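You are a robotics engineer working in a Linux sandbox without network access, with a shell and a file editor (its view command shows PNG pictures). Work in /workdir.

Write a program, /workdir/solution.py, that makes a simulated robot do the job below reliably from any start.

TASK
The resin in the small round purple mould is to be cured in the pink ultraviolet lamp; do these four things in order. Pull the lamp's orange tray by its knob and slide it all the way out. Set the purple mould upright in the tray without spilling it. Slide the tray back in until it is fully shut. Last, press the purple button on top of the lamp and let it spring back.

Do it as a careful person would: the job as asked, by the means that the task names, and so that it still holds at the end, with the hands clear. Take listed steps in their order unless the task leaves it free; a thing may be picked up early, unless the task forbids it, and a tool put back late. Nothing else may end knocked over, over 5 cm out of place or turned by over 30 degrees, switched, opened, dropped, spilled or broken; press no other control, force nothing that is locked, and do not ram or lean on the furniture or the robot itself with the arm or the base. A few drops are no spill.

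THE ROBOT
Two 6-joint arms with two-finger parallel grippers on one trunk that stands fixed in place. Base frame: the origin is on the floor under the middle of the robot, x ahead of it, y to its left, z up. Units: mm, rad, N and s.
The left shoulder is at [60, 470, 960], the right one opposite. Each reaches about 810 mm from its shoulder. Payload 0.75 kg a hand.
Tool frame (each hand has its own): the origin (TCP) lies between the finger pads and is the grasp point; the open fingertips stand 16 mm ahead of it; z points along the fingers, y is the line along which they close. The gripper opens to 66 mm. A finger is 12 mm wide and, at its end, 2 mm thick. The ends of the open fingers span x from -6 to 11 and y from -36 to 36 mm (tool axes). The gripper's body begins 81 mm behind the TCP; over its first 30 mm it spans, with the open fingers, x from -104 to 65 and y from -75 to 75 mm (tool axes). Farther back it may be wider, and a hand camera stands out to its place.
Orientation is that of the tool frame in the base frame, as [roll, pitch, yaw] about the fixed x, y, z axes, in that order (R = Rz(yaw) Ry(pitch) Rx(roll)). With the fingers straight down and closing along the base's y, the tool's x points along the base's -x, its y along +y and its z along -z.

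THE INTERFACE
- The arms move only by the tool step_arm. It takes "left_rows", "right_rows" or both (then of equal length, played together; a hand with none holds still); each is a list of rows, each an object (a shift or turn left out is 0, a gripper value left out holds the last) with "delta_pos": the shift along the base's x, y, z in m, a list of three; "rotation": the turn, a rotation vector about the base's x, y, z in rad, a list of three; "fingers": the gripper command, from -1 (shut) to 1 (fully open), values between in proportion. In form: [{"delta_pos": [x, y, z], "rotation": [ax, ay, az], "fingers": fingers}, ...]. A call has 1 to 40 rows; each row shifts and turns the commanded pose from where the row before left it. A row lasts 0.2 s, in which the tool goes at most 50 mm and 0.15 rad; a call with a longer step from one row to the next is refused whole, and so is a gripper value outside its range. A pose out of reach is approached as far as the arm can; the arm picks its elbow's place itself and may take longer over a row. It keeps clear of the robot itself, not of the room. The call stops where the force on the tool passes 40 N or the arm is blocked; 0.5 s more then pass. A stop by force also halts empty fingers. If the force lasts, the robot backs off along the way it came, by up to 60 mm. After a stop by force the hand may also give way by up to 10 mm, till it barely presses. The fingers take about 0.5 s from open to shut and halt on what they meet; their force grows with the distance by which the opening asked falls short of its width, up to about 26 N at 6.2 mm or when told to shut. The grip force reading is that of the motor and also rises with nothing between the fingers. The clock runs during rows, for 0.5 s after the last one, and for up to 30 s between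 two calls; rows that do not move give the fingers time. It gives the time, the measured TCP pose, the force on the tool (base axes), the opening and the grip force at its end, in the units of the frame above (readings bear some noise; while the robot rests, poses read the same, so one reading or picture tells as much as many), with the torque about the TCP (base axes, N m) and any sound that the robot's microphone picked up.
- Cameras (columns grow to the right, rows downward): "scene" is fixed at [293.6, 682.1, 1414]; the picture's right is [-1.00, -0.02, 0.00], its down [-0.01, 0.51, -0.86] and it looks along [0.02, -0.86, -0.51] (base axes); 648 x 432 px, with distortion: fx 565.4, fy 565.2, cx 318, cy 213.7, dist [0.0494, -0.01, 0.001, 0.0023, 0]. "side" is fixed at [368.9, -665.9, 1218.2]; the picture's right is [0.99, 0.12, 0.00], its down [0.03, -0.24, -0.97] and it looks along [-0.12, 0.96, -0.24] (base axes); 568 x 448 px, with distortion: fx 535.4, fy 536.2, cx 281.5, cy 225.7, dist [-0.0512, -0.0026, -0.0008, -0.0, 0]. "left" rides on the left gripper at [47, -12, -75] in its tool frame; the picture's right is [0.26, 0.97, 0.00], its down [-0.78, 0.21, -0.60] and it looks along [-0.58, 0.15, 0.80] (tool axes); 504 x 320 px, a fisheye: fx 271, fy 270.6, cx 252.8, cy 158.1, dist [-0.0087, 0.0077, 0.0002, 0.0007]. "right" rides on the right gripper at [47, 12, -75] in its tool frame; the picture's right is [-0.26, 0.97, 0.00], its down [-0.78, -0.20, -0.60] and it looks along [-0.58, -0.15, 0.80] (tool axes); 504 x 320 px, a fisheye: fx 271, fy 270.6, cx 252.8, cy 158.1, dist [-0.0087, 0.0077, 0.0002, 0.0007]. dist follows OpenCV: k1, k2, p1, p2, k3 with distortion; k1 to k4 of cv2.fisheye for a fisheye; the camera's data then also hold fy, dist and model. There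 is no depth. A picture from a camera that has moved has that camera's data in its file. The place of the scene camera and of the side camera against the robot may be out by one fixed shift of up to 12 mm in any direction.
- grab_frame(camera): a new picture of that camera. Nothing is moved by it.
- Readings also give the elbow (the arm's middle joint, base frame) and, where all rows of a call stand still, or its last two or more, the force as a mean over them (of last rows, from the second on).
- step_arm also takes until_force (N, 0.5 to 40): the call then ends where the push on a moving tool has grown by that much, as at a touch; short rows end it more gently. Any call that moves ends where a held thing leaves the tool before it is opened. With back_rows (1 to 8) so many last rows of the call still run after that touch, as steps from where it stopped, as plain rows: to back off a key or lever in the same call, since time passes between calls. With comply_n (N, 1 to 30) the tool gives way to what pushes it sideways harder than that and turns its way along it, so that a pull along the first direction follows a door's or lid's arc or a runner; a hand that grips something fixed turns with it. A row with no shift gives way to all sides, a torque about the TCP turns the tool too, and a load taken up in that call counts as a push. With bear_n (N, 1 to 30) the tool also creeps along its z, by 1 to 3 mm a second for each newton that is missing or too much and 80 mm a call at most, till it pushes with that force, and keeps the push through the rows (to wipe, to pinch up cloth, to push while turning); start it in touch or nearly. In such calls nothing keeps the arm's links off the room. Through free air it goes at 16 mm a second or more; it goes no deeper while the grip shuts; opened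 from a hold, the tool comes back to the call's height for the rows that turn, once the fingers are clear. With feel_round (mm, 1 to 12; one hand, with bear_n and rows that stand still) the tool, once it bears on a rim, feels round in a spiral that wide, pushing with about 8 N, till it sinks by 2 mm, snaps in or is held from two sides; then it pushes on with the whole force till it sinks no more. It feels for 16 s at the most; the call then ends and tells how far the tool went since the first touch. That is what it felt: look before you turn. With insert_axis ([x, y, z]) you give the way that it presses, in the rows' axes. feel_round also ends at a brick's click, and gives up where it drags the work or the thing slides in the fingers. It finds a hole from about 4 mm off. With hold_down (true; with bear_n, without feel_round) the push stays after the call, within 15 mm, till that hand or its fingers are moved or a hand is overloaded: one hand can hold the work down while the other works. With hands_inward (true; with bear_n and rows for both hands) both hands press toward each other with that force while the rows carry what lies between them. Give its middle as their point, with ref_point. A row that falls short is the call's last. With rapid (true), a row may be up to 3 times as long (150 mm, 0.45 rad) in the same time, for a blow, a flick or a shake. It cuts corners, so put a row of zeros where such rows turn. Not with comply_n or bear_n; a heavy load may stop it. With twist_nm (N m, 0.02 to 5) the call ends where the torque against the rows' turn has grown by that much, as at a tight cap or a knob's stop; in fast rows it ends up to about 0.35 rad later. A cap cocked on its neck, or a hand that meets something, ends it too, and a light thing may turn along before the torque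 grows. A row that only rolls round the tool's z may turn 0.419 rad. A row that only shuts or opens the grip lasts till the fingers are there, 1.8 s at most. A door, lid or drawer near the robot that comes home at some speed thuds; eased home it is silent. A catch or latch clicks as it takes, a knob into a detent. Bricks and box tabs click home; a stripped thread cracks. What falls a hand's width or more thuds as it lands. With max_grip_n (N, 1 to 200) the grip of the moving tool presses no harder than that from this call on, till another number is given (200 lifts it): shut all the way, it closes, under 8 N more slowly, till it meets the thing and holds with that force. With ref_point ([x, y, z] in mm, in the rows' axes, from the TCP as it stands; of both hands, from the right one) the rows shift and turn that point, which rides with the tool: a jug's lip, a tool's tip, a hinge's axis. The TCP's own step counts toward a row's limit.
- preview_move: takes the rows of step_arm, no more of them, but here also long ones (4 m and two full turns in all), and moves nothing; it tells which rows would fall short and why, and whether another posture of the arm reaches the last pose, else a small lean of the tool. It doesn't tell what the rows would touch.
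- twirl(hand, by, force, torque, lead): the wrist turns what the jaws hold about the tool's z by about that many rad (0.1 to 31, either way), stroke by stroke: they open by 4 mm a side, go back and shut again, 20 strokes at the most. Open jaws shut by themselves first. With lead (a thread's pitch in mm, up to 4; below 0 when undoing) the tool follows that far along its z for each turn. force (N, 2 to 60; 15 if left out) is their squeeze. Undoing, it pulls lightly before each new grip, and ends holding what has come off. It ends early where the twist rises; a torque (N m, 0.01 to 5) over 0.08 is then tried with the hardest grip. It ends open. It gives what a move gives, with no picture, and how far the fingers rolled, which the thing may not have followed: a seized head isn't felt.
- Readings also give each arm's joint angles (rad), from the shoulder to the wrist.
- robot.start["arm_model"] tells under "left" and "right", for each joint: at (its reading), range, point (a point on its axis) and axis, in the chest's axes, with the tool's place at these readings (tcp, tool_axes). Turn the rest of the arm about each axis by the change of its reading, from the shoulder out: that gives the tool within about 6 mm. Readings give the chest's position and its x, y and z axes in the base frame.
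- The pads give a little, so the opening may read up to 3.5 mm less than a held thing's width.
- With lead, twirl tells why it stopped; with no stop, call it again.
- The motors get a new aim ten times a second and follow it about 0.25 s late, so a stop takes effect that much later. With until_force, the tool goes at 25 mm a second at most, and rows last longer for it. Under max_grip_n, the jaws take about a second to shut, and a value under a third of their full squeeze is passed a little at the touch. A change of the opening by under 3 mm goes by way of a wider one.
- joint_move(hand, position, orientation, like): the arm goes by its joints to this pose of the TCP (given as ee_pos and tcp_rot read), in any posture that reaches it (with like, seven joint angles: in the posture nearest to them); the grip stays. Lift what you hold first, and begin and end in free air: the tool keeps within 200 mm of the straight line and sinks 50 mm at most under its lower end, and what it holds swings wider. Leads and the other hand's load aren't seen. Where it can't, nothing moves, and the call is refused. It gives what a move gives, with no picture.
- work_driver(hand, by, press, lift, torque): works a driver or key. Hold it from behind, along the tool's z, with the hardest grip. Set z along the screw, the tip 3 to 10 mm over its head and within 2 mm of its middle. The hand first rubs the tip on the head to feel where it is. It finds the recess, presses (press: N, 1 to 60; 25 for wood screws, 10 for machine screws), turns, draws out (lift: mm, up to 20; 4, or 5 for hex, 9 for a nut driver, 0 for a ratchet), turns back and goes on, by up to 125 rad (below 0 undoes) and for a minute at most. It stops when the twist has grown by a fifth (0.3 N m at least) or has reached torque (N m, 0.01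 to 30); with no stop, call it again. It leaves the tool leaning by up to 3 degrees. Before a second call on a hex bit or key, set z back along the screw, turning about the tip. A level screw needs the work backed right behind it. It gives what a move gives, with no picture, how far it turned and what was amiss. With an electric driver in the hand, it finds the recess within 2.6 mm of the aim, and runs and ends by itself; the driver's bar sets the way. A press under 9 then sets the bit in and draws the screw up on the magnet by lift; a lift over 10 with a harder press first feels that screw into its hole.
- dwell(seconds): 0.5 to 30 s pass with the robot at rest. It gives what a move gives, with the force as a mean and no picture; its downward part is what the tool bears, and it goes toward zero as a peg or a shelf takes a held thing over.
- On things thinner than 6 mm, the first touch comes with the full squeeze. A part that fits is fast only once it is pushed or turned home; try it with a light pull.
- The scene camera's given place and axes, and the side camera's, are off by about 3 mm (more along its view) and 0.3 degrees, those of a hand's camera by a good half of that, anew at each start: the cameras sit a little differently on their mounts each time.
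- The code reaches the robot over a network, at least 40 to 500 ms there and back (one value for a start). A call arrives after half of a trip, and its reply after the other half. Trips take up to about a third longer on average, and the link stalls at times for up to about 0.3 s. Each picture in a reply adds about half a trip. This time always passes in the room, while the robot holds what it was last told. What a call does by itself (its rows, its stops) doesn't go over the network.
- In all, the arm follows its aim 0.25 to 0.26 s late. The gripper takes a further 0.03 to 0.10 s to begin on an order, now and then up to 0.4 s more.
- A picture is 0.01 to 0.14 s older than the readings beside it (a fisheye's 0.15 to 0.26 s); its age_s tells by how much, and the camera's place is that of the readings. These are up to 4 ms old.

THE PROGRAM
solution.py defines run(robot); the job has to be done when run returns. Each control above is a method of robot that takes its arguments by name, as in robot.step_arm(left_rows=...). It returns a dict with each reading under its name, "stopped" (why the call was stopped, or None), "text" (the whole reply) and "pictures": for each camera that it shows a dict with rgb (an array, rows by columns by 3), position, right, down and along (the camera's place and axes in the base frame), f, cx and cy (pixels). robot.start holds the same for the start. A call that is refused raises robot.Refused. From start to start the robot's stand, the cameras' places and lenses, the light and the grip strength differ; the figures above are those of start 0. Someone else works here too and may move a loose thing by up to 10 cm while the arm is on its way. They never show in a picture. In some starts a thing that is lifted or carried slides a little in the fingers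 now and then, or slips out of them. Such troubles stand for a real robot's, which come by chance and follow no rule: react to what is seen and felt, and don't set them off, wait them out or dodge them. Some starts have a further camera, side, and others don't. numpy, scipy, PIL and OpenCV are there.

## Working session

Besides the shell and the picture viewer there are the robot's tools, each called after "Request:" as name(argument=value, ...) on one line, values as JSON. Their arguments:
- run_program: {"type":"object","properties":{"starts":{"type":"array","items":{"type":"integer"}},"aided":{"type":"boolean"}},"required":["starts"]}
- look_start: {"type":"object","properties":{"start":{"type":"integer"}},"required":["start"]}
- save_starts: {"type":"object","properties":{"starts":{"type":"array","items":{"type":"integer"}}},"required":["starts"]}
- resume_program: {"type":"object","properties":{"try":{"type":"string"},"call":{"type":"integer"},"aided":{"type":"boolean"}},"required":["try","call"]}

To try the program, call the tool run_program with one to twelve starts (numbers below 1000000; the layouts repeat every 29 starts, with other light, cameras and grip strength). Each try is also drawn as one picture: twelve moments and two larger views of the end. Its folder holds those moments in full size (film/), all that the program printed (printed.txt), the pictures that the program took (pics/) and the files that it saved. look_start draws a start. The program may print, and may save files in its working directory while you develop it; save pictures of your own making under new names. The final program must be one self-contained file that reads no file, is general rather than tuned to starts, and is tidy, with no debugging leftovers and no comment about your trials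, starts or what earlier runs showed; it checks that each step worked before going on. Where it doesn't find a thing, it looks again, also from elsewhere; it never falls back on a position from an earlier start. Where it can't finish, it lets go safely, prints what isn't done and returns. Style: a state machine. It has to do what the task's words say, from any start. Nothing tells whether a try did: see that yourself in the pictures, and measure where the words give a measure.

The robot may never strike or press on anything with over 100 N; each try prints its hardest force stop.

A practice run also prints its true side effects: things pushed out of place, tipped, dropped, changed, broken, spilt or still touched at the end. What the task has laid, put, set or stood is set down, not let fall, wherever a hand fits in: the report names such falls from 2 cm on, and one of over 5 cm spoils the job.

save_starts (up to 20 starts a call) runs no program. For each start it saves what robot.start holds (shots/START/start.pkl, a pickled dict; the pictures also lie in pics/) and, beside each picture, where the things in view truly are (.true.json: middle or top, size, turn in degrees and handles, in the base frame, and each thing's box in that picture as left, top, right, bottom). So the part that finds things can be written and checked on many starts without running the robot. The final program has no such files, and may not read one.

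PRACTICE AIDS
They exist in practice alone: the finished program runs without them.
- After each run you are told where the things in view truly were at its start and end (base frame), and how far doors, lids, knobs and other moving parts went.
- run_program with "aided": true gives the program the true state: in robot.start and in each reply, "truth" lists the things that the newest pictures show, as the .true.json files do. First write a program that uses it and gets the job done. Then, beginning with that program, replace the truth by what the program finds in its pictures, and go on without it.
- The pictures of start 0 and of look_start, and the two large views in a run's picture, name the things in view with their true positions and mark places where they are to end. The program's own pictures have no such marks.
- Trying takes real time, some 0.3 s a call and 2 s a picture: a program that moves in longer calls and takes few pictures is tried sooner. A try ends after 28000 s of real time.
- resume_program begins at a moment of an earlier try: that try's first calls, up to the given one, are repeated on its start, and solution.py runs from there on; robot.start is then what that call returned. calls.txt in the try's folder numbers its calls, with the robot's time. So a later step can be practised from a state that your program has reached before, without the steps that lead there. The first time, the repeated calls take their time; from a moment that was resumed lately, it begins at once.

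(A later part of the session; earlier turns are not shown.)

```bash
cd /workdir && ls && wc -l dev/p*.py && cat build.sh && cat dev/p1_head.py dev/p2_vision.py
```

```text
__pycache__
build.sh
dev
geo.py
pics
runs
shots
solution.py
start0
summ.py
  106 dev/p1_head.py
  257 dev/p2_vision.py
  121 dev/p3_arm.py
  135 dev/p4_plan.py
  284 dev/p5_job.py
   14 dev/plot.py
  917 total
#!/bin/sh
cd /workdir/dev
cat p1_head.py p2_vision.py p3_arm.py p4_plan.py p5_job.py > ../solution.py
[ "$1" = final ] || cat rec.py >> ../solution.py
python -m py_compile ../solution.py
"""Cure the purple mould in the ultraviolet lamp.

A state machine pulls the lamp's tray out, sets the mould in it, shuts the tray
and presses the button.  Things are found by fitting their known shapes to
colour outlines in the pictures.  A fit in a hand camera's picture also shows
how far that hand truly leans from its reading, so every fine move is aimed by
the camera of the hand that makes it.

Units are mm, degrees and N.  The lamp's own frame has its origin on the bench
under the middle of its front, x into the lamp, y to the left and z up.
"""
import itertools
from collections import Counter
from dataclasses import dataclass, replace
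from enum import Enum, auto

import cv2
import numpy as np
from scipy.spatial.transform import Rotation

UP = np.array([0.0, 0.0, 1.0])


class Trouble(Exception):
    """A step did not work."""


# ------------------------------------------------------------------ geometry

def unit(v):
    return v / (np.linalg.norm(v, axis=-1, keepdims=True) + 1e-12)


def turn(vector):
    """The rotation matrix of a rotation vector in degrees."""
    return cv2.Rodrigues(np.radians(np.asarray(vector, float)))[0]


def turn_vector(matrix):
    return Rotation.from_matrix(matrix).as_rotvec(degrees=True)


def attitude(heading, lean, flipped=False):
    """Tool axes for fingers that point down, lean towards a heading and close level.

    The hand camera is under the leaning hand, or over it if the hand is flipped.
    """
    down = np.diag([1.0, -1.0, -1.0] if flipped else [-1.0, 1.0, -1.0])
    return turn(heading * UP) @ turn([0, -lean, 0]) @ down


def box(xs, ys, zs):
    return np.array(list(itertools.product(xs, ys, zs)), float)


def lathe(profile):
    """Points of a round body about z, from its (radius, height) profile."""
    a = np.linspace(0, 2 * np.pi, 36, endpoint=False)
    return np.vstack([np.c_[r * np.cos(a), r * np.sin(a), np.full(a.size, z)] for r, z in profile])


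# -------------------------------------------------------------------- shapes

TRAVEL = 110.0
TRAY_FLOOR = 18.0
TRAY_LIP = 28.0
TRAY_HALF_WIDTH = 80.0
KNOB = np.array([-22.0, 0.0, 40.0])
KNOB_WIDTH = 22.0
BUTTON = np.array([35.0, -60.0, 101.5])
BUTTON_STROKE = 3.0
MOULD_RADIUS = 27.0
MOULD_HEIGHT = 18.0

PANEL_SHAPE = box([-6, -1.5], [-85.5, 85.5], [14.2, 67.7])
KNOB_SHAPE = KNOB + lathe([(7, -6), (9.8, -4.8), (10.9, -2), (10.9, 2), (9.8, 4.8), (7, 6)])[:, [2, 0, 1]]
BUTTON_SHAPE = BUTTON + lathe([(8.3, -6.5), (8.7, -5), (8.7, -2), (7.2, -0.3)])
MOULD_SHAPE = lathe([(MOULD_RADIUS - 1, 0), (MOULD_RADIUS, 1),
                     (MOULD_RADIUS, MOULD_HEIGHT - 1), (MOULD_RADIUS - 1, MOULD_HEIGHT)])


@dataclass(frozen=True)
class Lamp:
    """Where the lamp stands and how far its tray is out."""
    origin: np.ndarray
    yaw: float
    out: float

    @property
    def axes(self):
        return turn(self.yaw * UP)

    def to_base(self, points):
        return np.asarray(points, float) @ self.axes.T + self.origin

    def to_own(self, points):
        return (np.asarray(points, float) - self.origin) @ self.axes

    def on_tray(self, points):
        return self.to_base(np.asarray(points, float) - [self.out, 0, 0])

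    def shapes(self):
        return {"panel": self.on_tray(PANEL_SHAPE), "knob": self.on_tray(KNOB_SHAPE),
                "button": self.to_base(BUTTON_SHAPE)}


# -------------------------------------------------------------------- vision

class Picture:
    """One camera picture, sorted into colours, with the camera's geometry.

    pivot is the point about which the camera may be turned off its reading,
    skew the best guess of that turn and slack how unsure the guess is.
    """

    def __init__(self, shot, pivot=None, skew=(0, 0, 0), slack=0.3):
        self.position = np.array(shot["position"], float)
        self.pivot = self.position if pivot is None else pivot
        self.skew, self.slack = np.array(skew, float), slack
        u, _, vt = np.linalg.svd(np.array([shot["right"], shot["down"], shot["along"]], float).T)
        self.axes = u @ vt
        self.focal = float(shot["f"])
        self.matrix = np.array([[self.focal, 0, shot["cx"]],
                                [0, shot.get("fy", self.focal), shot["cy"]], [0, 0, 1]], float)
        self.lens = cv2.fisheye if shot.get("model") == "fisheye" else cv2
        self.distortion = np.array(shot.get("dist", np.zeros(4)), float)

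        rgb = np.asarray(shot["rgb"], np.float32)
        self.light = (rgb / 255) ** 2.2
        soft = cv2.GaussianBlur(rgb, (0, 0), 0.8) + 6
        red, blue = np.log(soft[..., 0] / soft[..., 1]), np.log(soft[..., 2] / soft[..., 1])
        lit = soft.max(axis=2) > 62
        # Wood, walls and greys share one level of magenta, which sets the white balance.
        magenta = red + 0.6 * blue
        plain = lit & (blue < -0.2) & (red < 0.36) & (soft[..., 1] > 90)
        if plain.mean() > 0.01:
            magenta -= np.median(magenta[plain])
        self.dark = ~lit
        self.pale = lit & (blue > -0.17) & (blue < 0.15) & (red < 0.35)
        self.masks = {"panel": lit & (red > 0.36) & (blue < -0.15) & (magenta > 0.1),
                      "knob": self.pale & (magenta > 0.03),
                      "button": lit & (blue > 0.27) & (magenta > 0.35) & (red < 0.55),
                      "mould": lit & (blue > 0.04) & (magenta > 0.17) & (red < 0.45)}

    def place(self, skew=None):
        """The camera's position and axes once it is turned by skew."""
        rotation = turn(self.skew if skew is None else skew)
        return self.pivot + rotation @ (self.position - self.pivot), rotation @ self.axes

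    def local(self, points, skew=None):
        position, axes = self.place(skew)
        return (points - position) @ axes

    def rays(self, pixels):
        """Unit rays through pixels, in the camera's axes."""
        flat = self.lens.undistortPoints(np.array(pixels, float).reshape(-1, 1, 2),
                                         self.matrix, self.distortion).reshape(-1, 2)
        return unit(np.c_[flat, np.ones(len(flat))])

    def sight_line(self, pixel):
        position, axes = self.place()
        return position, axes @ self.rays(pixel)[0]

    def sample(self, mask, points, skew=None):
        """The mask's value at each point's pixel; False outside the picture."""
        local = self.local(points.reshape(-1, 3), skew)
        pixels = self.lens.projectPoints(local.reshape(-1, 1, 3), np.zeros(3), np.zeros(3),
                                         self.matrix, self.distortion)[0].reshape(-1, 2)
        u, v = np.clip(np.round(pixels), -1, mask.shape[::-1]).astype(int).T
        ahead = unit(local)[:, 2] > 0.5
        return (np.pad(mask, 1)[v + 1, u + 1] & ahead).reshape(points.shape[:-1])

    def blobs(self, colour, smallest=15):
        """Each patch of a colour as (mask, middle pixel), the largest first."""
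        count, labels, stats, middles = cv2.connectedComponentsWithStats(self.masks[colour].astype(np.uint8))
        order = sorted(range(1, count), key=lambda i: -stats[i, cv2.CC_STAT_AREA])
        return [(labels == i, middles[i]) for i in order[:25] if stats[i, cv2.CC_STAT_AREA] >= smallest]

    def outline(self, mask):
        """Rays through a mask's rim, found to a fraction of a pixel.

        Stretches along the picture's border or the black robot are left out.
        """
        mask = mask.astype(np.uint8)
        contours = cv2.findContours(mask, cv2.RETR_EXTERNAL, cv2.CHAIN_APPROX_NONE)[0]
        rim = np.vstack(contours).reshape(-1, 2) if contours else np.zeros((0, 2), int)
        rim = rim[((rim > 3) & (rim < np.array(mask.shape[::-1]) - 4)).all(axis=1)]
        if len(rim) == 0:
            return np.zeros((0, 3))
        rim = rim[::len(rim) // 400 + 1]
        rows, columns = np.gradient(cv2.GaussianBlur(mask.astype(np.float32), (0, 0), 1.5))
        normals = -unit(np.c_[columns[rim[:, 1], rim[:, 0]], rows[rim[:, 1], rim[:, 0]]])
        rim = rim + 0.5 * normals
        steps = np.arange(-3, 3.1, 0.5)
        for _ in range(2):
            grid = (rim[:, None] + steps[:, None] * normals[:, None]).astype(np.float32)
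            profile = cv2.remap(self.light, grid, None, cv2.INTER_LINEAR, borderMode=cv2.BORDER_REPLICATE)
            inside, outside = profile[:, :2].mean(1, keepdims=True), profile[:, -2:].mean(1, keepdims=True)
            # Weigh by hue rather than brightness, so that a shadow's edge isn't taken for the thing's.
            contrast = inside - outside
            weights = contrast - 0.95 * unit(outside) * (contrast * unit(outside)).sum(2, keepdims=True)
            share = ((profile - outside) * weights).sum(2) / ((contrast * weights).sum(2) + 1e-9)
            rim = rim + normals * (np.clip(share, 0, 1).mean(1, keepdims=True) - 0.5) * 0.5 * steps.size
        rim = rim[outside[:, 0].max(axis=1) > (65 / 255) ** 2.2]
        return self.rays(rim) if len(rim) else np.zeros((0, 3))

    def misses(self, shape, rays, skew=None):
        """By how many pixels each ray passes outside a convex shape's silhouette."""
        corners = unit(self.local(shape, skew))
        middle = unit(corners.mean(axis=0))
        across = unit(np.cross(middle, [0.0, 1.0, 0.0]))
        flat = corners @ np.c_[across, np.cross(middle, across)] / (corners @ middle)[:, None]
        hull = corners[cv2.convexHull(np.float32(flat * 1000), returnPoints=False)[:, 0]]
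        sides = unit(np.cross(hull, np.roll(hull, -1, axis=0)))
        sides *= -np.sign(sides @ middle)[:, None]
        return (rays @ sides.T).max(axis=1) * self.focal

    def outline_near(self, colour, shape, gate, skew=None):
        """The outline of the patches that lie about where a shape is expected and are not too large for it."""
        local = self.local(shape, skew)
        span = np.linalg.norm(np.ptp(shape, axis=0)) / np.linalg.norm(local.mean(axis=0)) * self.focal
        mask = np.zeros(self.dark.shape, bool)
        for blob, middle in self.blobs(colour, min(max(0.004 * span ** 2, 12), 80)):
            if blob.sum() < span ** 2 and self.misses(shape, self.rays(middle), skew)[0] < gate:
                mask |= blob
        return self.outline(mask)


def fit(picture, shapes_of, outlines, start, prior, slack, scales):
    """Robust least squares of shapes on outlines.

    The last three values are the camera's skew and the rest go to shapes_of.
    Returns the values and, for each shape, which outline points they explain.
    """
    def misses(values):
        shapes = shapes_of(values[:-3])
        return [picture.misses(shapes[name], rays, values[-3:]) for name, rays in outlines.items()]

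    values, stiffness = np.array(start, float), 4.0 / np.asarray(slack, float) ** 2
    for scale in scales:
        now = np.concatenate(misses(values))
        slopes = np.array([(np.concatenate(misses(values + step)) - now) / 0.02
                           for step in 0.02 * np.eye(values.size)])
        weighted = slopes / (1 + (now / scale) ** 2) ** (1 if scale > 2 else 2)
        values -= np.linalg.solve(weighted @ slopes.T + np.diag(stiffness),
                                  weighted @ now + stiffness * (values - prior))
    return values, {name: np.abs(miss) < 1.5 for name, miss in zip(outlines, misses(values))}


ROUGH = (30, 20, 12, 8, 5, 3, 3)
FINE = (12, 8, 5, 3, 3, 2, 1.5, 1.2, 1.2, 1.2)


@dataclass(frozen=True)
class Sighting:
    """What a fit found, the camera's skew and the names of the parts that it saw."""
    thing: object
    skew: np.ndarray
    parts: frozenset


def fit_lamp(picture, guess, yaw_slack, out_slack):
    """Refines a guess of the lamp on the panel, the knob and the button; None if they don't match."""
    def lamp_of(values):
        return Lamp(values[:3], values[3], values[4])

    prior = values = np.r_[guess.origin, guess.yaw, guess.out, picture.skew]
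    slack = np.r_[30, 30, 30, yaw_slack, out_slack, [picture.slack] * 3]
    for names, gate, scales in ((("panel", "button"), 40, ROUGH), (("panel", "button", "knob"), 12, FINE)):
        shapes = lamp_of(values).shapes()
        outlines = {name: picture.outline_near(name, shapes[name], gate, values[-3:]) for name in names}
        outlines = {name: rays for name, rays in outlines.items() if len(rays) >= 8}
        if not outlines:
            return None
        values, hits = fit(picture, lambda v: lamp_of(v).shapes(), outlines, values, prior, slack, scales)
    parts = frozenset(name for name, hit in hits.items() if hit.mean() > 0.5)
    if not parts or np.linalg.norm(values[-3:]) > 12:
        return None
    return Sighting(lamp_of(values), values[-3:], parts)


def search_lamp(picture):
    """Looks for the lamp anywhere in a picture: a purple button on a pale lid, behind an orange panel."""
    panel = box([-4], np.linspace(-80, 80, 9), [32, 48, 63])
    lid = box([15, 75, 135], [-85, -30, 30, 85], [95])
    yaws, outs = np.arange(-45, 46, 7.5), np.arange(0, TRAVEL + 1, 10)
    best_score, best = 0, None
    for _, middle in picture.blobs("button")[:8]:
        position, line = picture.sight_line(middle)
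        ranges = np.geomspace(150, 1800, 70)
        buttons = position + ranges[:, None] * line
        for yaw in yaws:
            axes = turn(yaw * UP)
            origins = buttons - axes @ BUTTON
            lids = origins[:, None] + lid @ axes.T
            for i in np.flatnonzero(picture.sample(picture.pale | picture.dark, lids).mean(axis=1) > 0.7):
                points = origins[i] + (panel - outs[:, None, None] * [1, 0, 0]) @ axes.T
                orange = picture.sample(picture.masks["panel"], points).mean(axis=1)
                hidden = picture.sample(picture.dark, points).mean(axis=1)
                scores = np.where(orange > 0.35, (2 * orange + hidden - 1) / ranges[i], 0)
                if scores.max() > best_score:
                    best_score, best = scores.max(), Lamp(origins[i], yaw, outs[scores.argmax()])
    seen = best and fit_lamp(picture, best, 20, 30)
    return seen if seen and {"panel", "button"} <= seen.parts else None


def fit_mould(picture, blob, guess, slack=40):
    """Fits the upright mould to a purple patch; the sighting holds the middle of its foot."""
    rays = picture.outline(blob)
    if len(rays) < 25:
        return None
    prior = np.r_[guess, picture.skew]
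    values, hits = fit(picture, lambda foot: {"mould": MOULD_SHAPE + foot}, {"mould": rays}, prior, prior,
                       np.r_[[slack] * 3, [picture.slack] * 3], ROUGH + FINE[-4:])
    explained = rays[hits["mould"]]
    if len(explained) < 0.55 * len(rays):
        return None
    # Only an outline that goes well round the mould tells its distance.
    middle = unit(picture.local(values[:3] + UP * MOULD_HEIGHT / 2, values[-3:]))
    if np.linalg.norm(unit(explained - middle).mean(axis=0)) > 0.75:
        return None
    return Sighting(values[:3], values[-3:], frozenset(hits))


def search_mould(picture):
    """Everything in a picture that looks like the mould, each at the distance that its size gives."""
    sightings = []
    for blob, middle in picture.blobs("mould", 120):
        position, line = picture.sight_line(middle)
        radius = cv2.minEnclosingCircle(cv2.findNonZero(blob.astype(np.uint8)))[1]
        guess = position + line * MOULD_RADIUS * picture.focal / radius - UP * MOULD_HEIGHT / 2
        sightings.append(fit_mould(picture, blob, guess))
    return [seen for seen in sightings if seen]


def find_things(pictures):
    """The lamp and the mould's foot on which the pictures agree best; None for what none of them shows.

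    A far view tells a thing's direction better than its distance, so each
    sighting is slid along its line of sight to the bench level that most share.
    """
    lamps = [(picture, search_lamp(picture)) for picture in pictures]
    lamps = [(picture, seen.thing) for picture, seen in lamps if seen]
    moulds = [(picture, seen.thing) for picture in pictures for seen in search_mould(picture)]
    if not lamps:
        return None, None
    levels = np.array([lamp.origin[2] for _, lamp in lamps] + [foot[2] for _, foot in moulds])
    near = np.abs(levels - levels[:, None]) < 30
    level = np.median(levels[near[near.sum(axis=1).argmax()]])

    def slid(picture, point, height):
        line = point + height * UP - picture.position
        return point + line * (level - point[2]) / line[2]

    picture, lamp = min(lamps, key=lambda found: abs(found[1].origin[2] - level) + 5 * found[0].slack)
    lamp = replace(lamp, origin=slid(picture, lamp.origin, TRAY_LIP))
    feet = np.array([slid(picture, foot, 0) for picture, foot in moulds if abs(foot[2] - level) < 40])
    if len(feet) == 0:
        return lamp, None
    near = np.linalg.norm(feet - feet[:, None], axis=2) < 45
    return lamp, np.median(feet[near[near.sum(axis=1).argmax()]], axis=0)
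```

```bash
cd /workdir && cat dev/p3_arm.py dev/p4_plan.py
```

```text
# ----------------------------------------------------------------------- arm

ROW_TIME = 0.2
FULL_OPENING = 66.0
# Friction holds the shoulder until its command is this far ahead, either way.
SHOULDER_PLAY = 1.05


def row(move):
    """A step_arm row from a shift in mm and a turn in degrees."""
    return {"delta_pos": (move[:3] / 1000).tolist(), "rotation": np.radians(move[3:]).tolist()}


STILL = row(np.zeros(6))


class Arm:
    """One arm, with its readings and the skew that its own camera has measured."""

    def __init__(self, robot, name):
        self.robot, self.name = robot, name
        self.side = 1 if name == "left" else -1
        self.model = robot.start["arm_model"][name]
        points = np.array(self.model["point"], float)
        self.shoulder = points[1] + robot.start["chest position"]
        self.span = np.linalg.norm(points[3] - points[1]) + np.linalg.norm(points[5] - points[3])
        self.hand_length = np.linalg.norm(self.model["tcp"] - points[5])
        self.skew, self.slack = np.zeros(3), 4.0
        self.shoulder_lead = 0.0
        self.flipped = False
        self.read(robot.start)

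    def read(self, reply):
        self.position = np.array(reply[self.name + "_ee_pos"], float)
        self.read_axes = Rotation.from_euler("xyz", reply[self.name + "_tcp_rot"]).as_matrix()
        self.angles = np.array(reply[self.name + "_joint angles"], float)
        self.width = reply[self.name + "_grip_width"]

    @property
    def axes(self):
        return turn(self.skew) @ self.read_axes

    def jacobian(self):
        """The tool's shift and turn for one degree of each joint, as columns."""
        rotation, offset, points, axes = np.eye(3), np.zeros(3), [], []
        for point, axis, change in zip(self.model["point"], self.model["axis"], self.angles - self.model["at"]):
            if any(axis):
                points.append(rotation @ point + offset)
                axes.append(rotation @ axis)
                rotation = rotation @ turn(np.degrees(change) * np.array(axis))
                offset = points[-1] - rotation @ point
        levers = rotation @ self.model["tcp"] + offset - np.array(points)
        return np.c_[np.radians(np.cross(axes, levers)), axes].T

    def spare_reach(self, position, axes):
        """How much farther the wrist could go from the shoulder without the arm locking straight."""
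        wrist = position - self.hand_length * turn(-self.skew) @ axes[:, 2]
        return self.span - 5 - np.linalg.norm(wrist - self.shoulder)

    def look(self):
        shot = self.robot.grab_frame(camera=self.name)["pictures"][self.name]
        return Picture(shot, self.position, self.skew, self.slack)

    def play(self, rows, **options):
        reply = self.robot.step_arm(**{self.name + "_rows": rows}, **options)
        self.read(reply)
        return reply

    def take_up(self, move):
        """Rows that bring the shoulder's command to where the joint is about to follow this move."""
        jacobian = self.jacobian()
        swing = np.linalg.solve(jacobian, move)[1]
        change = np.sign(swing) * SHOULDER_PLAY - self.shoulder_lead
        if abs(swing) < 0.08 or abs(change) < 0.2:
            return []
        self.shoulder_lead += change
        return [row(jacobian[:, 1] * change / 2)] * 2

    def step(self, shift, rotation=(0, 0, 0), speed=200):
        """One move with a soft start and end; returns whether a click was heard."""
        move = np.r_[shift, rotation]
        seconds = max(np.linalg.norm(shift) / speed, np.linalg.norm(rotation) / 40)
        count = min(int(np.pi / 2 * seconds / ROW_TIME) + 1, 37)
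        shares = np.diff(1 - np.cos(np.linspace(0, np.pi, count + 1))) / 2
        reply = self.play(self.take_up(move) + [row(share * move) for share in shares] + [STILL])
        swing = np.linalg.solve(self.jacobian(), move)[1]
        self.shoulder_lead = np.clip(self.shoulder_lead + swing, -SHOULDER_PLAY, SHOULDER_PLAY)
        if reply["stopped"]:
            raise Trouble(f"the {self.name} arm was {reply['stopped']}")
        return "click" in reply["text"]

    def go(self, position, axes, speed=200, within=np.inf):
        """Moves to a pose, and again for what the joints lag, until the hand is near enough."""
        for _ in range(4):
            rotation = turn_vector(axes @ self.axes.T)
            self.step(position - self.position, rotation * (np.linalg.norm(rotation) > 1.5), speed)
            if np.linalg.norm(position - self.position) < within:
                break

    def glide(self, position, axes, speed, within):
        """Follows a straight line closely, in short stretches."""
        start, start_axes = self.position, self.axes
        rotation = turn_vector(axes @ start_axes.T)
        count = int(max(np.linalg.norm(position - start) / 25, np.linalg.norm(rotation) / 12)) + 1
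        for share in np.linspace(0, 1, count + 1)[1:]:
            self.go(start + share * (position - start), turn(share * rotation) @ start_axes, speed,
                    within if share == 1 else 6)

    def flip(self, flipped):
        """Rolls the hand half a turn, the way that its wrist has room for."""
        if flipped != self.flipped:
            roll = self.read_axes[:, 2] * self.side * (180 if flipped else -180)
            self.play([row(np.r_[0, 0, 0, roll / 22])] * 22)
            self.flipped = flipped

    def grip(self, opening, force=200):
        """Sets the fingers and returns the width at which they came to rest."""
        self.play([{"fingers": 2 * opening / FULL_OPENING - 1}] + [STILL] * 4, max_grip_n=force)
        return self.width


# ------------------------------------------------------------------ planning

GRASP_POINT = np.array([0.0, 0.0, 8.0])
GRASP_HEIGHT = 13.0
RELEASE_OPENING = 62.0
SKIM = 12.0
OVER_LIP = TRAY_LIP + 12
GATE = 166.0
RAMP_END = 122.0
ENOUGH_ROOM = 4.0


def edges(corners):
    """Points along the edges of a body whose eight corners are ordered like a box's."""
    pairs = [(corners[i], corners[i ^ bit]) for i in range(8) for bit in (1, 2, 4) if i & bit]
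    return np.vstack([np.linspace(a, b, int(np.linalg.norm(a - b) / 7) + 2) for a, b in pairs])


def gripper_points():
    """Points all over the gripper that holds the mould, in tool axes."""
    inner = RELEASE_OPENING / 2
    sections = [box([-width, width], [inner, inner + thickness], [z])
                for z, width, thickness in ((16, 7, 2), (-38, 25, 26), (-50, 28, 26), (-77, 20, 26))]
    finger = np.vstack([edges(np.vstack(pair)) for pair in zip(sections, sections[1:])])
    rail = box([-21, 21], [-75, 75], [-77, -100])
    camera = box([35, 65], [-26, 26], [-68, -95])
    mount = box([-104, -55], [-22, 22], [-92, -135])
    return np.unique(np.vstack([finger, finger * [1, -1, 1], edges(rail), edges(camera), edges(mount)]), axis=0)


GRIPPER = gripper_points()
FINGERTIPS = box([-5, 6], [0], [16])


def clearance(lamp, points):
    """The least distance of points from the lamp; below zero inside it."""
    out = lamp.out
    boxes = np.array([[[0, -100, 0], [150, 100, 95]],
                      [BUTTON - [9, 9, 7], BUTTON + [9, 9, 0]],
                      [[-out - 6, -86, 14], [-out - 1.5, 86, 68]],
                      [[-out - 28, -11, 29], [-out - 6, 11, 51]],
                      [[-out, -83, 14], [0, -TRAY_HALF_WIDTH, TRAY_LIP]],
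                      [[-out, TRAY_HALF_WIDTH, 14], [0, 83, TRAY_LIP]]])
    own = lamp.to_own(points)[:, None]
    gaps = np.maximum(boxes[:, 0] - own, own - boxes[:, 1])
    return (np.linalg.norm(np.maximum(gaps, 0), axis=2) + np.minimum(gaps.max(axis=2), 0)).min()


def grasp_position(foot, axes):
    return foot + GRASP_HEIGHT * UP - axes @ GRASP_POINT


def over_tray(own, out, margin=0.0):
    """Whether a point in the lamp's frame lies over the tray's floor."""
    return abs(own[1]) < TRAY_HALF_WIDTH - margin and margin - out < own[0] < 128 - out - margin


@dataclass(frozen=True)
class Carry:
    """A way to carry the mould: the hand keeps its lean and may turn about the vertical.

    Headings and the goal, which is a place for the mould's foot, are in the lamp's frame.
    """
    arm: Arm
    lean: float
    first_heading: float
    last_heading: float
    goal: np.ndarray

    def axes(self, lamp, heading):
        return attitude(lamp.yaw + heading, self.lean, flipped=True)

    def route(self, lamp, start):
        """Places of the mould's foot with the hand's headings: low over the bench, in over the tray's side."""
        side = np.sign(start[1])
        x, y, _ = self.goal
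        route = [(start + SKIM * UP, self.first_heading)]
        if over_tray(self.goal, lamp.out) and not over_tray(start, lamp.out):
            if abs(start[1]) < GATE:
                route.append(([start[0], side * GATE, SKIM], self.first_heading))
            route += [(place, self.last_heading) for place in
                      ([x, side * GATE, SKIM], [x, side * RAMP_END, OVER_LIP], [x, y + side * 8, OVER_LIP])]
        else:
            route.append((self.goal + SKIM * UP, self.last_heading))
        return [(np.array(place, float), heading) for place, heading in route]

    def room(self, lamp, stations):
        """The least margin, to the lamp or to the end of the arm's reach, at these stations."""
        room = np.inf
        for place, heading in stations:
            axes = self.axes(lamp, heading)
            position = grasp_position(lamp.to_base(place), axes)
            offset = position - self.arm.shoulder
            # A flipped wrist has roll to spare only while the hand heads outward of its arm.
            if self.arm.side * (lamp.yaw + heading - np.degrees(np.arctan2(offset[1], offset[0]))) < 12:
                return -np.inf
            room = min(room, 2 * self.arm.spare_reach(position, axes), clearance(lamp, position + GRIPPER @ axes.T))
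        return room

    def route_room(self, lamp, start):
        stations = [(start, self.first_heading), *self.route(lamp, start), (self.goal, self.last_heading)]
        halves = [((a + b) / 2, (g + h) / 2) for (a, g), (b, h) in zip(stations, stations[1:])]
        return self.room(lamp, stations + halves)


def plan_carry(arms, lamp, start, goals):
    """The carry to one of the goals that leaves most room, and that room."""
    def merit(carry, room):
        return min(room, 12) - 0.02 * (abs(carry.first_heading) + abs(carry.last_heading) + carry.lean)

    options = []
    for arm, lean in itertools.product(arms, range(10, 41, 5)):
        endings = [Carry(arm, lean, heading, heading, goal) for heading in range(-20, 21, 10) for goal in goals]
        ending = max(endings, key=lambda c: merit(c, c.room(lamp, [(c.goal, c.last_heading),
                                                                   (c.goal + 15 * UP, c.last_heading)])))
        for heading in range(-60, 61, 15):
            carry = replace(ending, first_heading=heading)
            options.append((carry, carry.route_room(lamp, start)))
    return max(options, key=lambda option: merit(*option))


def tray_goals(side):
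    return [np.array([x, side * y, TRAY_FLOOR]) for x in range(-68, -40, 3) for y in (15, 34)]


def bench_goals(side):
    return [np.array([-100.0, side * GATE, 0.0])]


def plan_touch(arms, lamp, point, leans, headings):
    """The arm and tool axes that reach a point with the least lean that leaves reach to spare."""
    options = [(arm, attitude(lamp.yaw + heading, lean)) for lean in leans for heading in headings for arm in arms]
    return max(options, key=lambda option: min(option[0].spare_reach(point, option[1]), 35))
```

```bash
cd /workdir && cat dev/p5_job.py; cat dev/rec.py dev/show.py dev/ov.py dev/ed.py
```

```text
# ------------------------------------------------------------- state machine

KNOB_LEAN = 35
KNOB_GRIP = KNOB + [-3, 0, 3]
OVERTRAVEL = 5.0
ATTEMPTS = 5


class State(Enum):
    SURVEY = auto()
    OPEN_TRAY = auto()
    PLAN = auto()
    PICK = auto()
    CARRY = auto()
    SET_DOWN = auto()
    SHUT_TRAY = auto()
    PRESS = auto()
    DONE = auto()


class Job:
    """Each state is the method of the same name; it returns the next state or raises Trouble."""

    def __init__(self, robot):
        self.robot = robot
        self.arms = [Arm(robot, "left"), Arm(robot, "right")]
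        self.steps_left = {State.OPEN_TRAY: "pull the tray out", State.PLAN: "set the mould in the tray",
                           State.SHUT_TRAY: "shut the tray", State.PRESS: "press the button"}
        self.lamp = self.mould = self.way = None
        # The middle of the mould's foot in tool axes, while the hand holds it.
        self.held = None

    def run(self):
        state, troubles = State.SURVEY, Counter()
        while state is not State.DONE:
            try:
                state = getattr(self, state.name.lower())()
            except (Trouble, self.robot.Refused) as trouble:
                print(f"{state.name}: {trouble}")
                self.let_go()
                troubles[self.next_step()] += 1
                state = State.SURVEY if troubles[self.next_step()] < ATTEMPTS else State.DONE
        if self.steps_left:
            print("Not done: " + "; ".join(self.steps_left.values()))

    def next_step(self):
        return next(iter(self.steps_left), State.DONE)

    def finish(self, step):
        print("Done: " + self.steps_left.pop(step))
        return self.next_step()

    # States

    def survey(self):
        """Finds the lamp and the mould roughly, moving the hands for other views as long as need be."""
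        cameras = [name for name in self.robot.start["pictures"] if name not in ("left", "right")]
        for across in (None, 330, 200, 80):
            for arm in self.arms if across else ():
                arm.go(self.home(arm, across), attitude(0, 15))
            pictures = [Picture(self.robot.grab_frame(camera=name)["pictures"][name]) for name in cameras]
            self.lamp, self.mould = find_things(pictures + [arm.look() for arm in self.arms])
            if self.lamp and (self.mould is not None or State.PLAN not in self.steps_left):
                for arm in self.arms:
                    self.park(arm)
                return self.next_step()
        raise Trouble("the lamp or the mould is nowhere to be seen")

    def open_tray(self):
        self.slide_tray(TRAVEL)
        return self.finish(State.OPEN_TRAY)

    def plan(self):
        """Chooses arm and way for the mould, and lets that arm see the tray as it will stand to it."""
        start = self.lamp.to_own(self.mould) * [1, 1, 0]
        goals = tray_goals(np.sign(start[1]))
        self.way, room = plan_carry(self.arms, self.lamp, start, goals)
        arm = self.use(self.way.arm, flipped=True)
        axes = self.way.axes(self.lamp, self.way.last_heading)
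        arm.go(self.lamp.on_tray([-45, self.way.goal[1], 135]), axes)
        self.see_lamp(arm)
        start = self.lamp.to_own(self.mould) * [1, 1, 0]
        self.way, room = plan_carry([arm], self.lamp, start, goals)
        print("plan", arm.name, self.way.lean, self.way.first_heading, self.way.last_heading, self.way.goal, room)
        return State.PICK

    def pick(self):
        arm = self.arm
        axes = self.way.axes(self.lamp, self.way.first_heading)
        for distance in (120, 45):
            arm.go(grasp_position(self.mould, axes) - distance * axes[:, 2], axes, within=6)
            shift = self.see_mould(arm)
            if shift > (40 if distance == 120 else 12):
                raise Trouble("the mould is not where it was")
        arm.glide(grasp_position(self.mould, axes), axes, speed=60, within=2.5)
        width = arm.grip(0)
        if abs(width - 2 * MOULD_RADIUS) > 6:
            raise Trouble(f"the fingers shut to {width:.0f} mm, not on the mould")
        self.held = (self.mould - arm.position) @ arm.axes * [1, 0, 1]
        self.see_held()
        return State.CARRY

    def carry(self):
        for place, heading in self.way.route(self.lamp, self.lamp.to_own(self.held_foot())):
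            self.bring(place, self.way.axes(self.lamp, heading))
            self.see_held()
        return State.SET_DOWN

    def set_down(self):
        arm = self.arm
        self.lower(self.way.goal)
        self.release()
        self.see_mould(arm)
        foot = self.lamp.to_own(self.mould)
        if not over_tray(foot, self.lamp.out, MOULD_RADIUS - 5) or abs(foot[2] - TRAY_FLOOR) > 8:
            raise Trouble("the mould does not stand in the tray")
        return self.finish(State.PLAN)

    def shut_tray(self):
        self.slide_tray(0.0)
        return self.finish(State.SHUT_TRAY)

    def press(self):
        """Presses the button with shut fingertips until it bears, and lifts off again."""
        arm, axes = plan_touch(self.arms, self.lamp, self.lamp.to_base(BUTTON + 35 * UP),
                               range(20, 46, 5), (0, -20, 20, -40, 40))
        self.use(arm)
        self.face_knob(160)
        tips = FINGERTIPS @ axes.T
        tip = tips[tips[:, 2].argmin()]
        button = self.lamp.to_base(BUTTON)
        for distance in (110, 55):
            arm.go(button - tip - distance * axes[:, 2], axes, within=6)
            button = self.see_button(button)
        arm.grip(0)
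        for height in (32, 16):
            arm.go(button - tip + height * UP, axes, speed=40, within=4)
        clicked = arm.step(button - tip - (BUTTON_STROKE + 10) * UP - arm.position, speed=20)
        clicked = clicked or arm.step(-8 * UP, speed=20)
        print("press", button, arm.position + tip - button, clicked)
        arm.look()
        arm.step(30 * UP, speed=60)
        self.back_off(arm, 60)
        arm.grip(FULL_OPENING)
        if not clicked:
            raise Trouble("the button did not click")
        self.face_knob(160)
        self.park(arm)
        return self.finish(State.PRESS)

    # Looking

    def see_lamp(self, arm, out_slack=10):
        """Measures the lamp afresh with a hand's camera; returns how far its knob is from where it was thought."""
        picture = arm.look()
        seen = fit_lamp(picture, self.lamp, 1.5, out_slack) or search_lamp(picture)
        if not seen:
            raise Trouble(f"the {arm.name} hand does not see the lamp")
        shift = np.linalg.norm(seen.thing.on_tray(KNOB) - self.lamp.on_tray(KNOB))
        self.lamp, arm.skew, arm.slack = seen.thing, seen.skew, 1.5
        return shift

    def see_mould(self, arm):
        """Measures the mould afresh with a hand's camera; returns how far it is from where it was thought."""
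        sightings = [seen.thing for seen in search_mould(arm.look()) if abs(seen.thing[2] - self.mould[2]) < 30]
        if not sightings:
            raise Trouble(f"the {arm.name} hand does not see the mould")
        before, self.mould = self.mould, min(sightings, key=lambda foot: np.linalg.norm(foot - self.mould))
        return np.linalg.norm(self.mould - before)

    def see_button(self, expected):
        """The middle of the button's top, from its line of sight and the height that it is known to have."""
        picture = self.arm.look()
        for _, middle in picture.blobs("button", 60):
            position, line = picture.sight_line(middle)
            button = position + line * (expected[2] - 3 - position[2]) / line[2] + 3 * UP
            if np.linalg.norm(button - expected) < 20:
                print("button", button)
                return button
        raise Trouble("the button is not where it was")

    def see_held(self):
        arm = self.arm
        picture = arm.look()
        blobs = picture.blobs("mould")
        seen = blobs and fit_mould(picture, blobs[0][0], self.held_foot())
        if seen:
            print("held", self.held, (seen.thing - arm.position) @ arm.axes, seen.skew - arm.skew, arm.width)

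    # Moving

    def home(self, arm, across=330):
        return np.array([230, arm.side * across, arm.shoulder[2] + 150])

    def park(self, arm):
        arm.go(self.home(arm), attitude(0, 10, arm.flipped))
        arm.flip(False)

    def use(self, arm, flipped=False):
        """Makes an arm the working one, with the other out of its way."""
        if arm is not self.arm or flipped != arm.flipped:
            self.park(self.arm)
        arm.flip(flipped)
        self.arm = arm
        return arm

    def back_off(self, arm, distance):
        arm.go(arm.position - distance * arm.axes[:, 2], arm.axes, speed=100)

    def face_knob(self, distance):
        """Looks at the lamp from so far before its knob; returns how far the knob is from where it was thought."""
        axes = attitude(self.lamp.yaw, KNOB_LEAN)
        self.arm.go(self.lamp.on_tray(KNOB_GRIP) - distance * axes[:, 2], axes, within=8)
        return self.see_lamp(self.arm)

    def slide_tray(self, out):
        """Takes the knob, slides the tray to an end of its travel, lets go and checks."""
        arm, axes = plan_touch(self.arms, self.lamp, self.lamp.to_base(KNOB_GRIP), [KNOB_LEAN], [0])
        self.use(arm)
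        self.face_knob(160)
        self.face_knob(110)
        if self.face_knob(45) > 12:
            raise Trouble("the lamp is not where it was")
        axes = attitude(self.lamp.yaw, KNOB_LEAN)
        arm.glide(self.lamp.on_tray(KNOB_GRIP), axes, speed=60, within=2.5)
        width = arm.grip(0, force=20)
        if abs(width - KNOB_WIDTH) > 6:
            raise Trouble(f"the fingers shut to {width:.0f} mm, not on the knob")
        way = self.lamp.axes[:, 0] * (-1 if out else 1)
        end = arm.position @ way + abs(out - self.lamp.out) + OVERTRAVEL
        for short in (60, 18):
            if end - arm.position @ way > short + 5:
                arm.step(way * (end - arm.position @ way - short), speed=35)
        for _ in range(2):
            if end - arm.position @ way > 1.5:
                arm.step(way * (end - arm.position @ way), speed=6)
        arm.grip(FULL_OPENING)
        self.lamp = replace(self.lamp, out=out)
        self.back_off(arm, 100)
        self.see_lamp(arm)
        if abs(self.lamp.out - out) > 3:
            raise Trouble(f"the tray is {self.lamp.out:.0f} mm out")
        self.lamp = replace(self.lamp, out=out)

    def held_foot(self):
        return self.arm.position + self.arm.axes @ self.held

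    def bring(self, place, axes, speed=60, within=3.5):
        """Brings the held mould's foot to a place in the lamp's frame."""
        self.arm.glide(self.lamp.to_base(place) - axes @ self.held, axes, speed, within)
        if self.arm.width < 2 * MOULD_RADIUS - 10:
            self.held = None
            raise Trouble("the mould slipped out")

    def lower(self, place):
        """Lowers the held mould until it rests."""
        arm, axes = self.arm, self.way.axes(self.lamp, self.way.last_heading)
        self.bring(place + 7 * UP, axes, speed=30, within=5)
        for _ in range(2):
            height = self.lamp.to_own(self.held_foot())[2] - place[2]
            if height > 3:
                arm.step(-(height + 4) * UP, speed=10)
        print("lowered", self.lamp.to_own(self.held_foot()))

    def release(self):
        arm = self.arm
        self.mould, self.held = self.held_foot(), None
        arm.grip(RELEASE_OPENING)
        axes = arm.axes
        arm.glide(arm.position + 40 * unit(UP - axes[:, 2]), axes, speed=60, within=5)
        self.back_off(arm, 60)
        arm.grip(FULL_OPENING)

    def let_go(self):
        """Leaves whatever the working hand has, and takes it out of the way."""
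        arm = self.arm
        arm.grip(FULL_OPENING)
        self.back_off(arm, 80)
        self.park(arm)


def run(robot):
    Job(robot).run()


# ---- development recorder
import pickle as _pk, sys as _sys, traceback as _tb, builtins as _bi
np.set_printoptions(precision=1, suppress=True, linewidth=200)
_LOG = []
def _where():
    f = _sys._getframe(2); names = []
    while f:
        if isinstance(f.f_locals.get("self"), Job) and f.f_code.co_name != "run": names.append(f.f_code.co_name)
        f = f.f_back
    return "/".join(names[::-1])
class _Rec:
    def __init__(s, r): s._r = r; s.start = r.start; s.Refused = r.Refused; s.n = 0; _LOG.append(dict(kind="start", reply=dict(r.start)))
    def __getattr__(s, name):
        def call(**k):
            s.n += 1
            e = dict(kind=name, args=k, where=_where(), n=s.n); _LOG.append(e)
            e["reply"] = dict(getattr(s._r, name)(**k)); return e["reply"]
        return call
def _spy(name):
    f = globals()[name]
    def g(picture, *a, **k):
        r = f(picture, *a, **k)
        _LOG.append(dict(kind=name, where=_where(), pos=picture.position, pivot=picture.pivot, skew=picture.skew, slack=picture.slack,
                         guess=[_plain(x) for x in a if not (isinstance(x, np.ndarray) and x.ndim == 2)], result=_plain(r)))
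        return r
    globals()[name] = g
def _plain(r):
    if isinstance(r, Sighting): return dict(thing=_plain(r.thing), skew=r.skew, parts=set(r.parts))
    if isinstance(r, Lamp): return dict(origin=r.origin, yaw=r.yaw, out=r.out)
    return r
for _n in ("fit_lamp", "fit_mould"): _spy(_n)
def print(*a):
    t = " ".join(map(str, a)); _LOG.append(dict(kind="print", text=t))
    if t.startswith(("Not", "!")) or t.split(":")[0] in State.__members__: _bi.print(t[:200])
_run = run
def run(robot):
    try: _run(_Rec(robot))
    except Exception: _bi.print(_tb.format_exc()[-900:])
    finally: _pk.dump(_LOG, open("log.pkl", "wb"))
import sys,pickle,glob,numpy as np
np.set_printoptions(precision=1,suppress=True,linewidth=220,sign=' ')
def folder(n):
    a,_,b=str(n).partition('_'); return glob.glob(f'/workdir/runs/{int(a):03d}_start{b or "*"}')[0]
def load(n): return pickle.load(open(folder(n)+'/log.pkl','rb'))
def f(v): return '('+','.join('%.1f'%x for x in np.ravel(v))+')'
if __name__=='__main__':
    L=load(sys.argv[1]); key=sys.argv[2] if len(sys.argv)>2 else ''; mode=sys.argv[3] if len(sys.argv)>3 else 'msp'
    for i,e in enumerate(L):
        k=e['kind']; w=e.get('where','')
        if k=='print':
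            if 'p' in mode and (key=='' or any(x in lastw for x in key.split(','))): print('   >>',e['text'][:230].replace('\n',' '))
            continue
        lastw=w
        if k=='start' or not any(x in w for x in key.split(',')): continue
        if k=='step_arm' and 'm' in mode:
            h='left' if 'left_rows' in e['args'] else 'right'; rows=e['args'][h+'_rows']; r=e.get('reply')
            if not r: print(e['n'],w,'refused'); continue
            d=1000*sum(np.array(x.get('delta_pos',[0,0,0])) for x in rows)
            snd=[l for l in r['text'].split('\n') if not l.startswith(('left','right','chest','time'))]
            print(e['n'],w.split('/')[-1],h[0],'d',f(d),'p',f(r[h+'_ee_pos']),'F','%.0f,%.0f,%.0f'%tuple(r[h+'_contact_force']),'w',r[h+'_grip_width'],('STOP'+r['stopped'][14:17]+('' if 'as much as was asked' in r['stopped'] else r['stopped'][17:120])) if r['stopped'] else '',' '.join(x for x in snd if not x.startswith('stopped'))[:120])
        elif k.startswith('fit') and 's' in mode and 'survey' not in w:
            r=e['result']
            if r is None: print('  ',i,w.split('/')[0],k,None)
            elif k=='fit_lamp': t=r['thing']; print('  ',i,w.split('/')[0],'lamp',f(t['origin']),'yaw %.1f out %.1f'%(t['yaw'],t['out']),'skew',f(r['skew']),''.join(p[0] for p in sorted(r['parts'])))
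            else: print('  ',i,w.split('/')[0],'mould',f(r['thing']),'skew',f(r['skew']))
import sys,time,pickle; sys.path.insert(0,'/workdir')
exec(open('/workdir/dev/p1_head.py').read()+open('/workdir/dev/p2_vision.py').read())
np.set_printoptions(precision=1,suppress=True,linewidth=200)
def pix(p,loc): return p.lens.projectPoints(np.array(loc,float).reshape(-1,1,3),np.zeros(3),np.zeros(3),p.matrix,p.distortion)[0].reshape(-1,2)
def draw(p,shapes,skew=None,k=3,half=None,centre=None,label='',pts=True):
    im=cv2.resize((255*p.light**(1/2.2)).astype('u1'),None,fx=k,fy=k,interpolation=cv2.INTER_CUBIC)
    for name,S in shapes.items():
        c=unit(p.local(S,skew)); q=c[:,:2]/c[:,2:]; h=c[cv2.convexHull(np.float32(q*1000),returnPoints=False)[:,0]]
        q=np.concatenate([a*(1-np.linspace(0,1,12)[:,None])+b*np.linspace(0,1,12)[:,None] for a,b in zip(h,np.roll(h,-1,0))])
        cv2.polylines(im,[np.int32(((pix(p,q)+.5)*k-.5)*16)],True,(0,255,0),1,cv2.LINE_AA,4)
        if pts and name in p.masks:
            r=p.outline_near(name,S,12,skew)
            if len(r):
                for u in pix(p,r): cv2.circle(im,tuple(np.int32((u+.5)*k)),1,(0,0,255),-1)
    if half:
        u=pix(p,p.local(centre,skew))[0]*k; im=cv2.getRectSubPix(im,(2*half*k,2*half*k),tuple(map(float,u)))
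    cv2.putText(im,label,(5,20),0,.6,(255,255,0),2)
    return im
def sheet(ims,n,path='/tmp/a.png'):
    H=max(i.shape[0] for i in ims);W=max(i.shape[1] for i in ims)
    ims=[np.pad(i,((0,H-i.shape[0]),(0,W-i.shape[1]),(0,0))) for i in ims]
    while len(ims)%n: ims.append(ims[0]*0)
    cv2.imwrite(path,np.vstack([np.hstack(ims[j:j+n]) for j in range(0,len(ims),n)])[...,::-1])
sys.path.insert(0,'/workdir/dev')
from show import load as runlog, f as fmt
def looks(n):
    """(index, where, Picture, entries that followed) for each picture of a run"""
    L=runlog(n); out=[]; last=L[0]['reply']
    for i,e in enumerate(L):
        if e['kind']=='step_arm' and 'reply' in e: last=e['reply']
        if e['kind']=='grab_frame':
            c=e['args']['camera']; shot=e['reply']['pictures'][c]; fits=[]
            for g in L[i+1:]:
                if g['kind'].startswith('fit'): fits.append(g)
                elif g['kind']!='print': break
            g=fits[0] if fits and 'survey' not in e['where'] else dict(skew=np.zeros(3),slack=4)
            p=Picture(shot,np.array(last[c+'_ee_pos']),g['skew'],g['slack']) if c in('left','right') else Picture(shot)
            p.n=e['n']; p.cam=c; p.last=last; p.truth={t['name']:t for t in e['reply'].get('truth',[])}
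            out.append((e['n'],e['where'],p,fits))
    return out
def shown(n,where,p,fits,k=1,**kw):
    for g in fits[::-1] if fits and fits[0]['kind']=='fit_lamp' else fits:
        r=g['result']
        if r and 'survey' not in where: return draw(p,Lamp(**r['thing']).shapes() if g['kind']=='fit_lamp' else {'mould':MOULD_SHAPE+r['thing']},r['skew'],k,label=f'{n} {where[-28:]}',**kw)
    return draw(p,{},None,k,label=f'{n} {where[-28:]}',**kw)
P='/workdir/dev/'
def sub(name,old,new):
    s=open(P+name).read(); assert s.count(old)==1,(old,s.count(old)); open(P+name,'w').write(s.replace(old,new))
def between(name,a,b,new):
    s=open(P+name).read(); i=s.index(a); j=s.index(b,i) if b else len(s); open(P+name,'w').write(s[:i]+new+s[j:])
```

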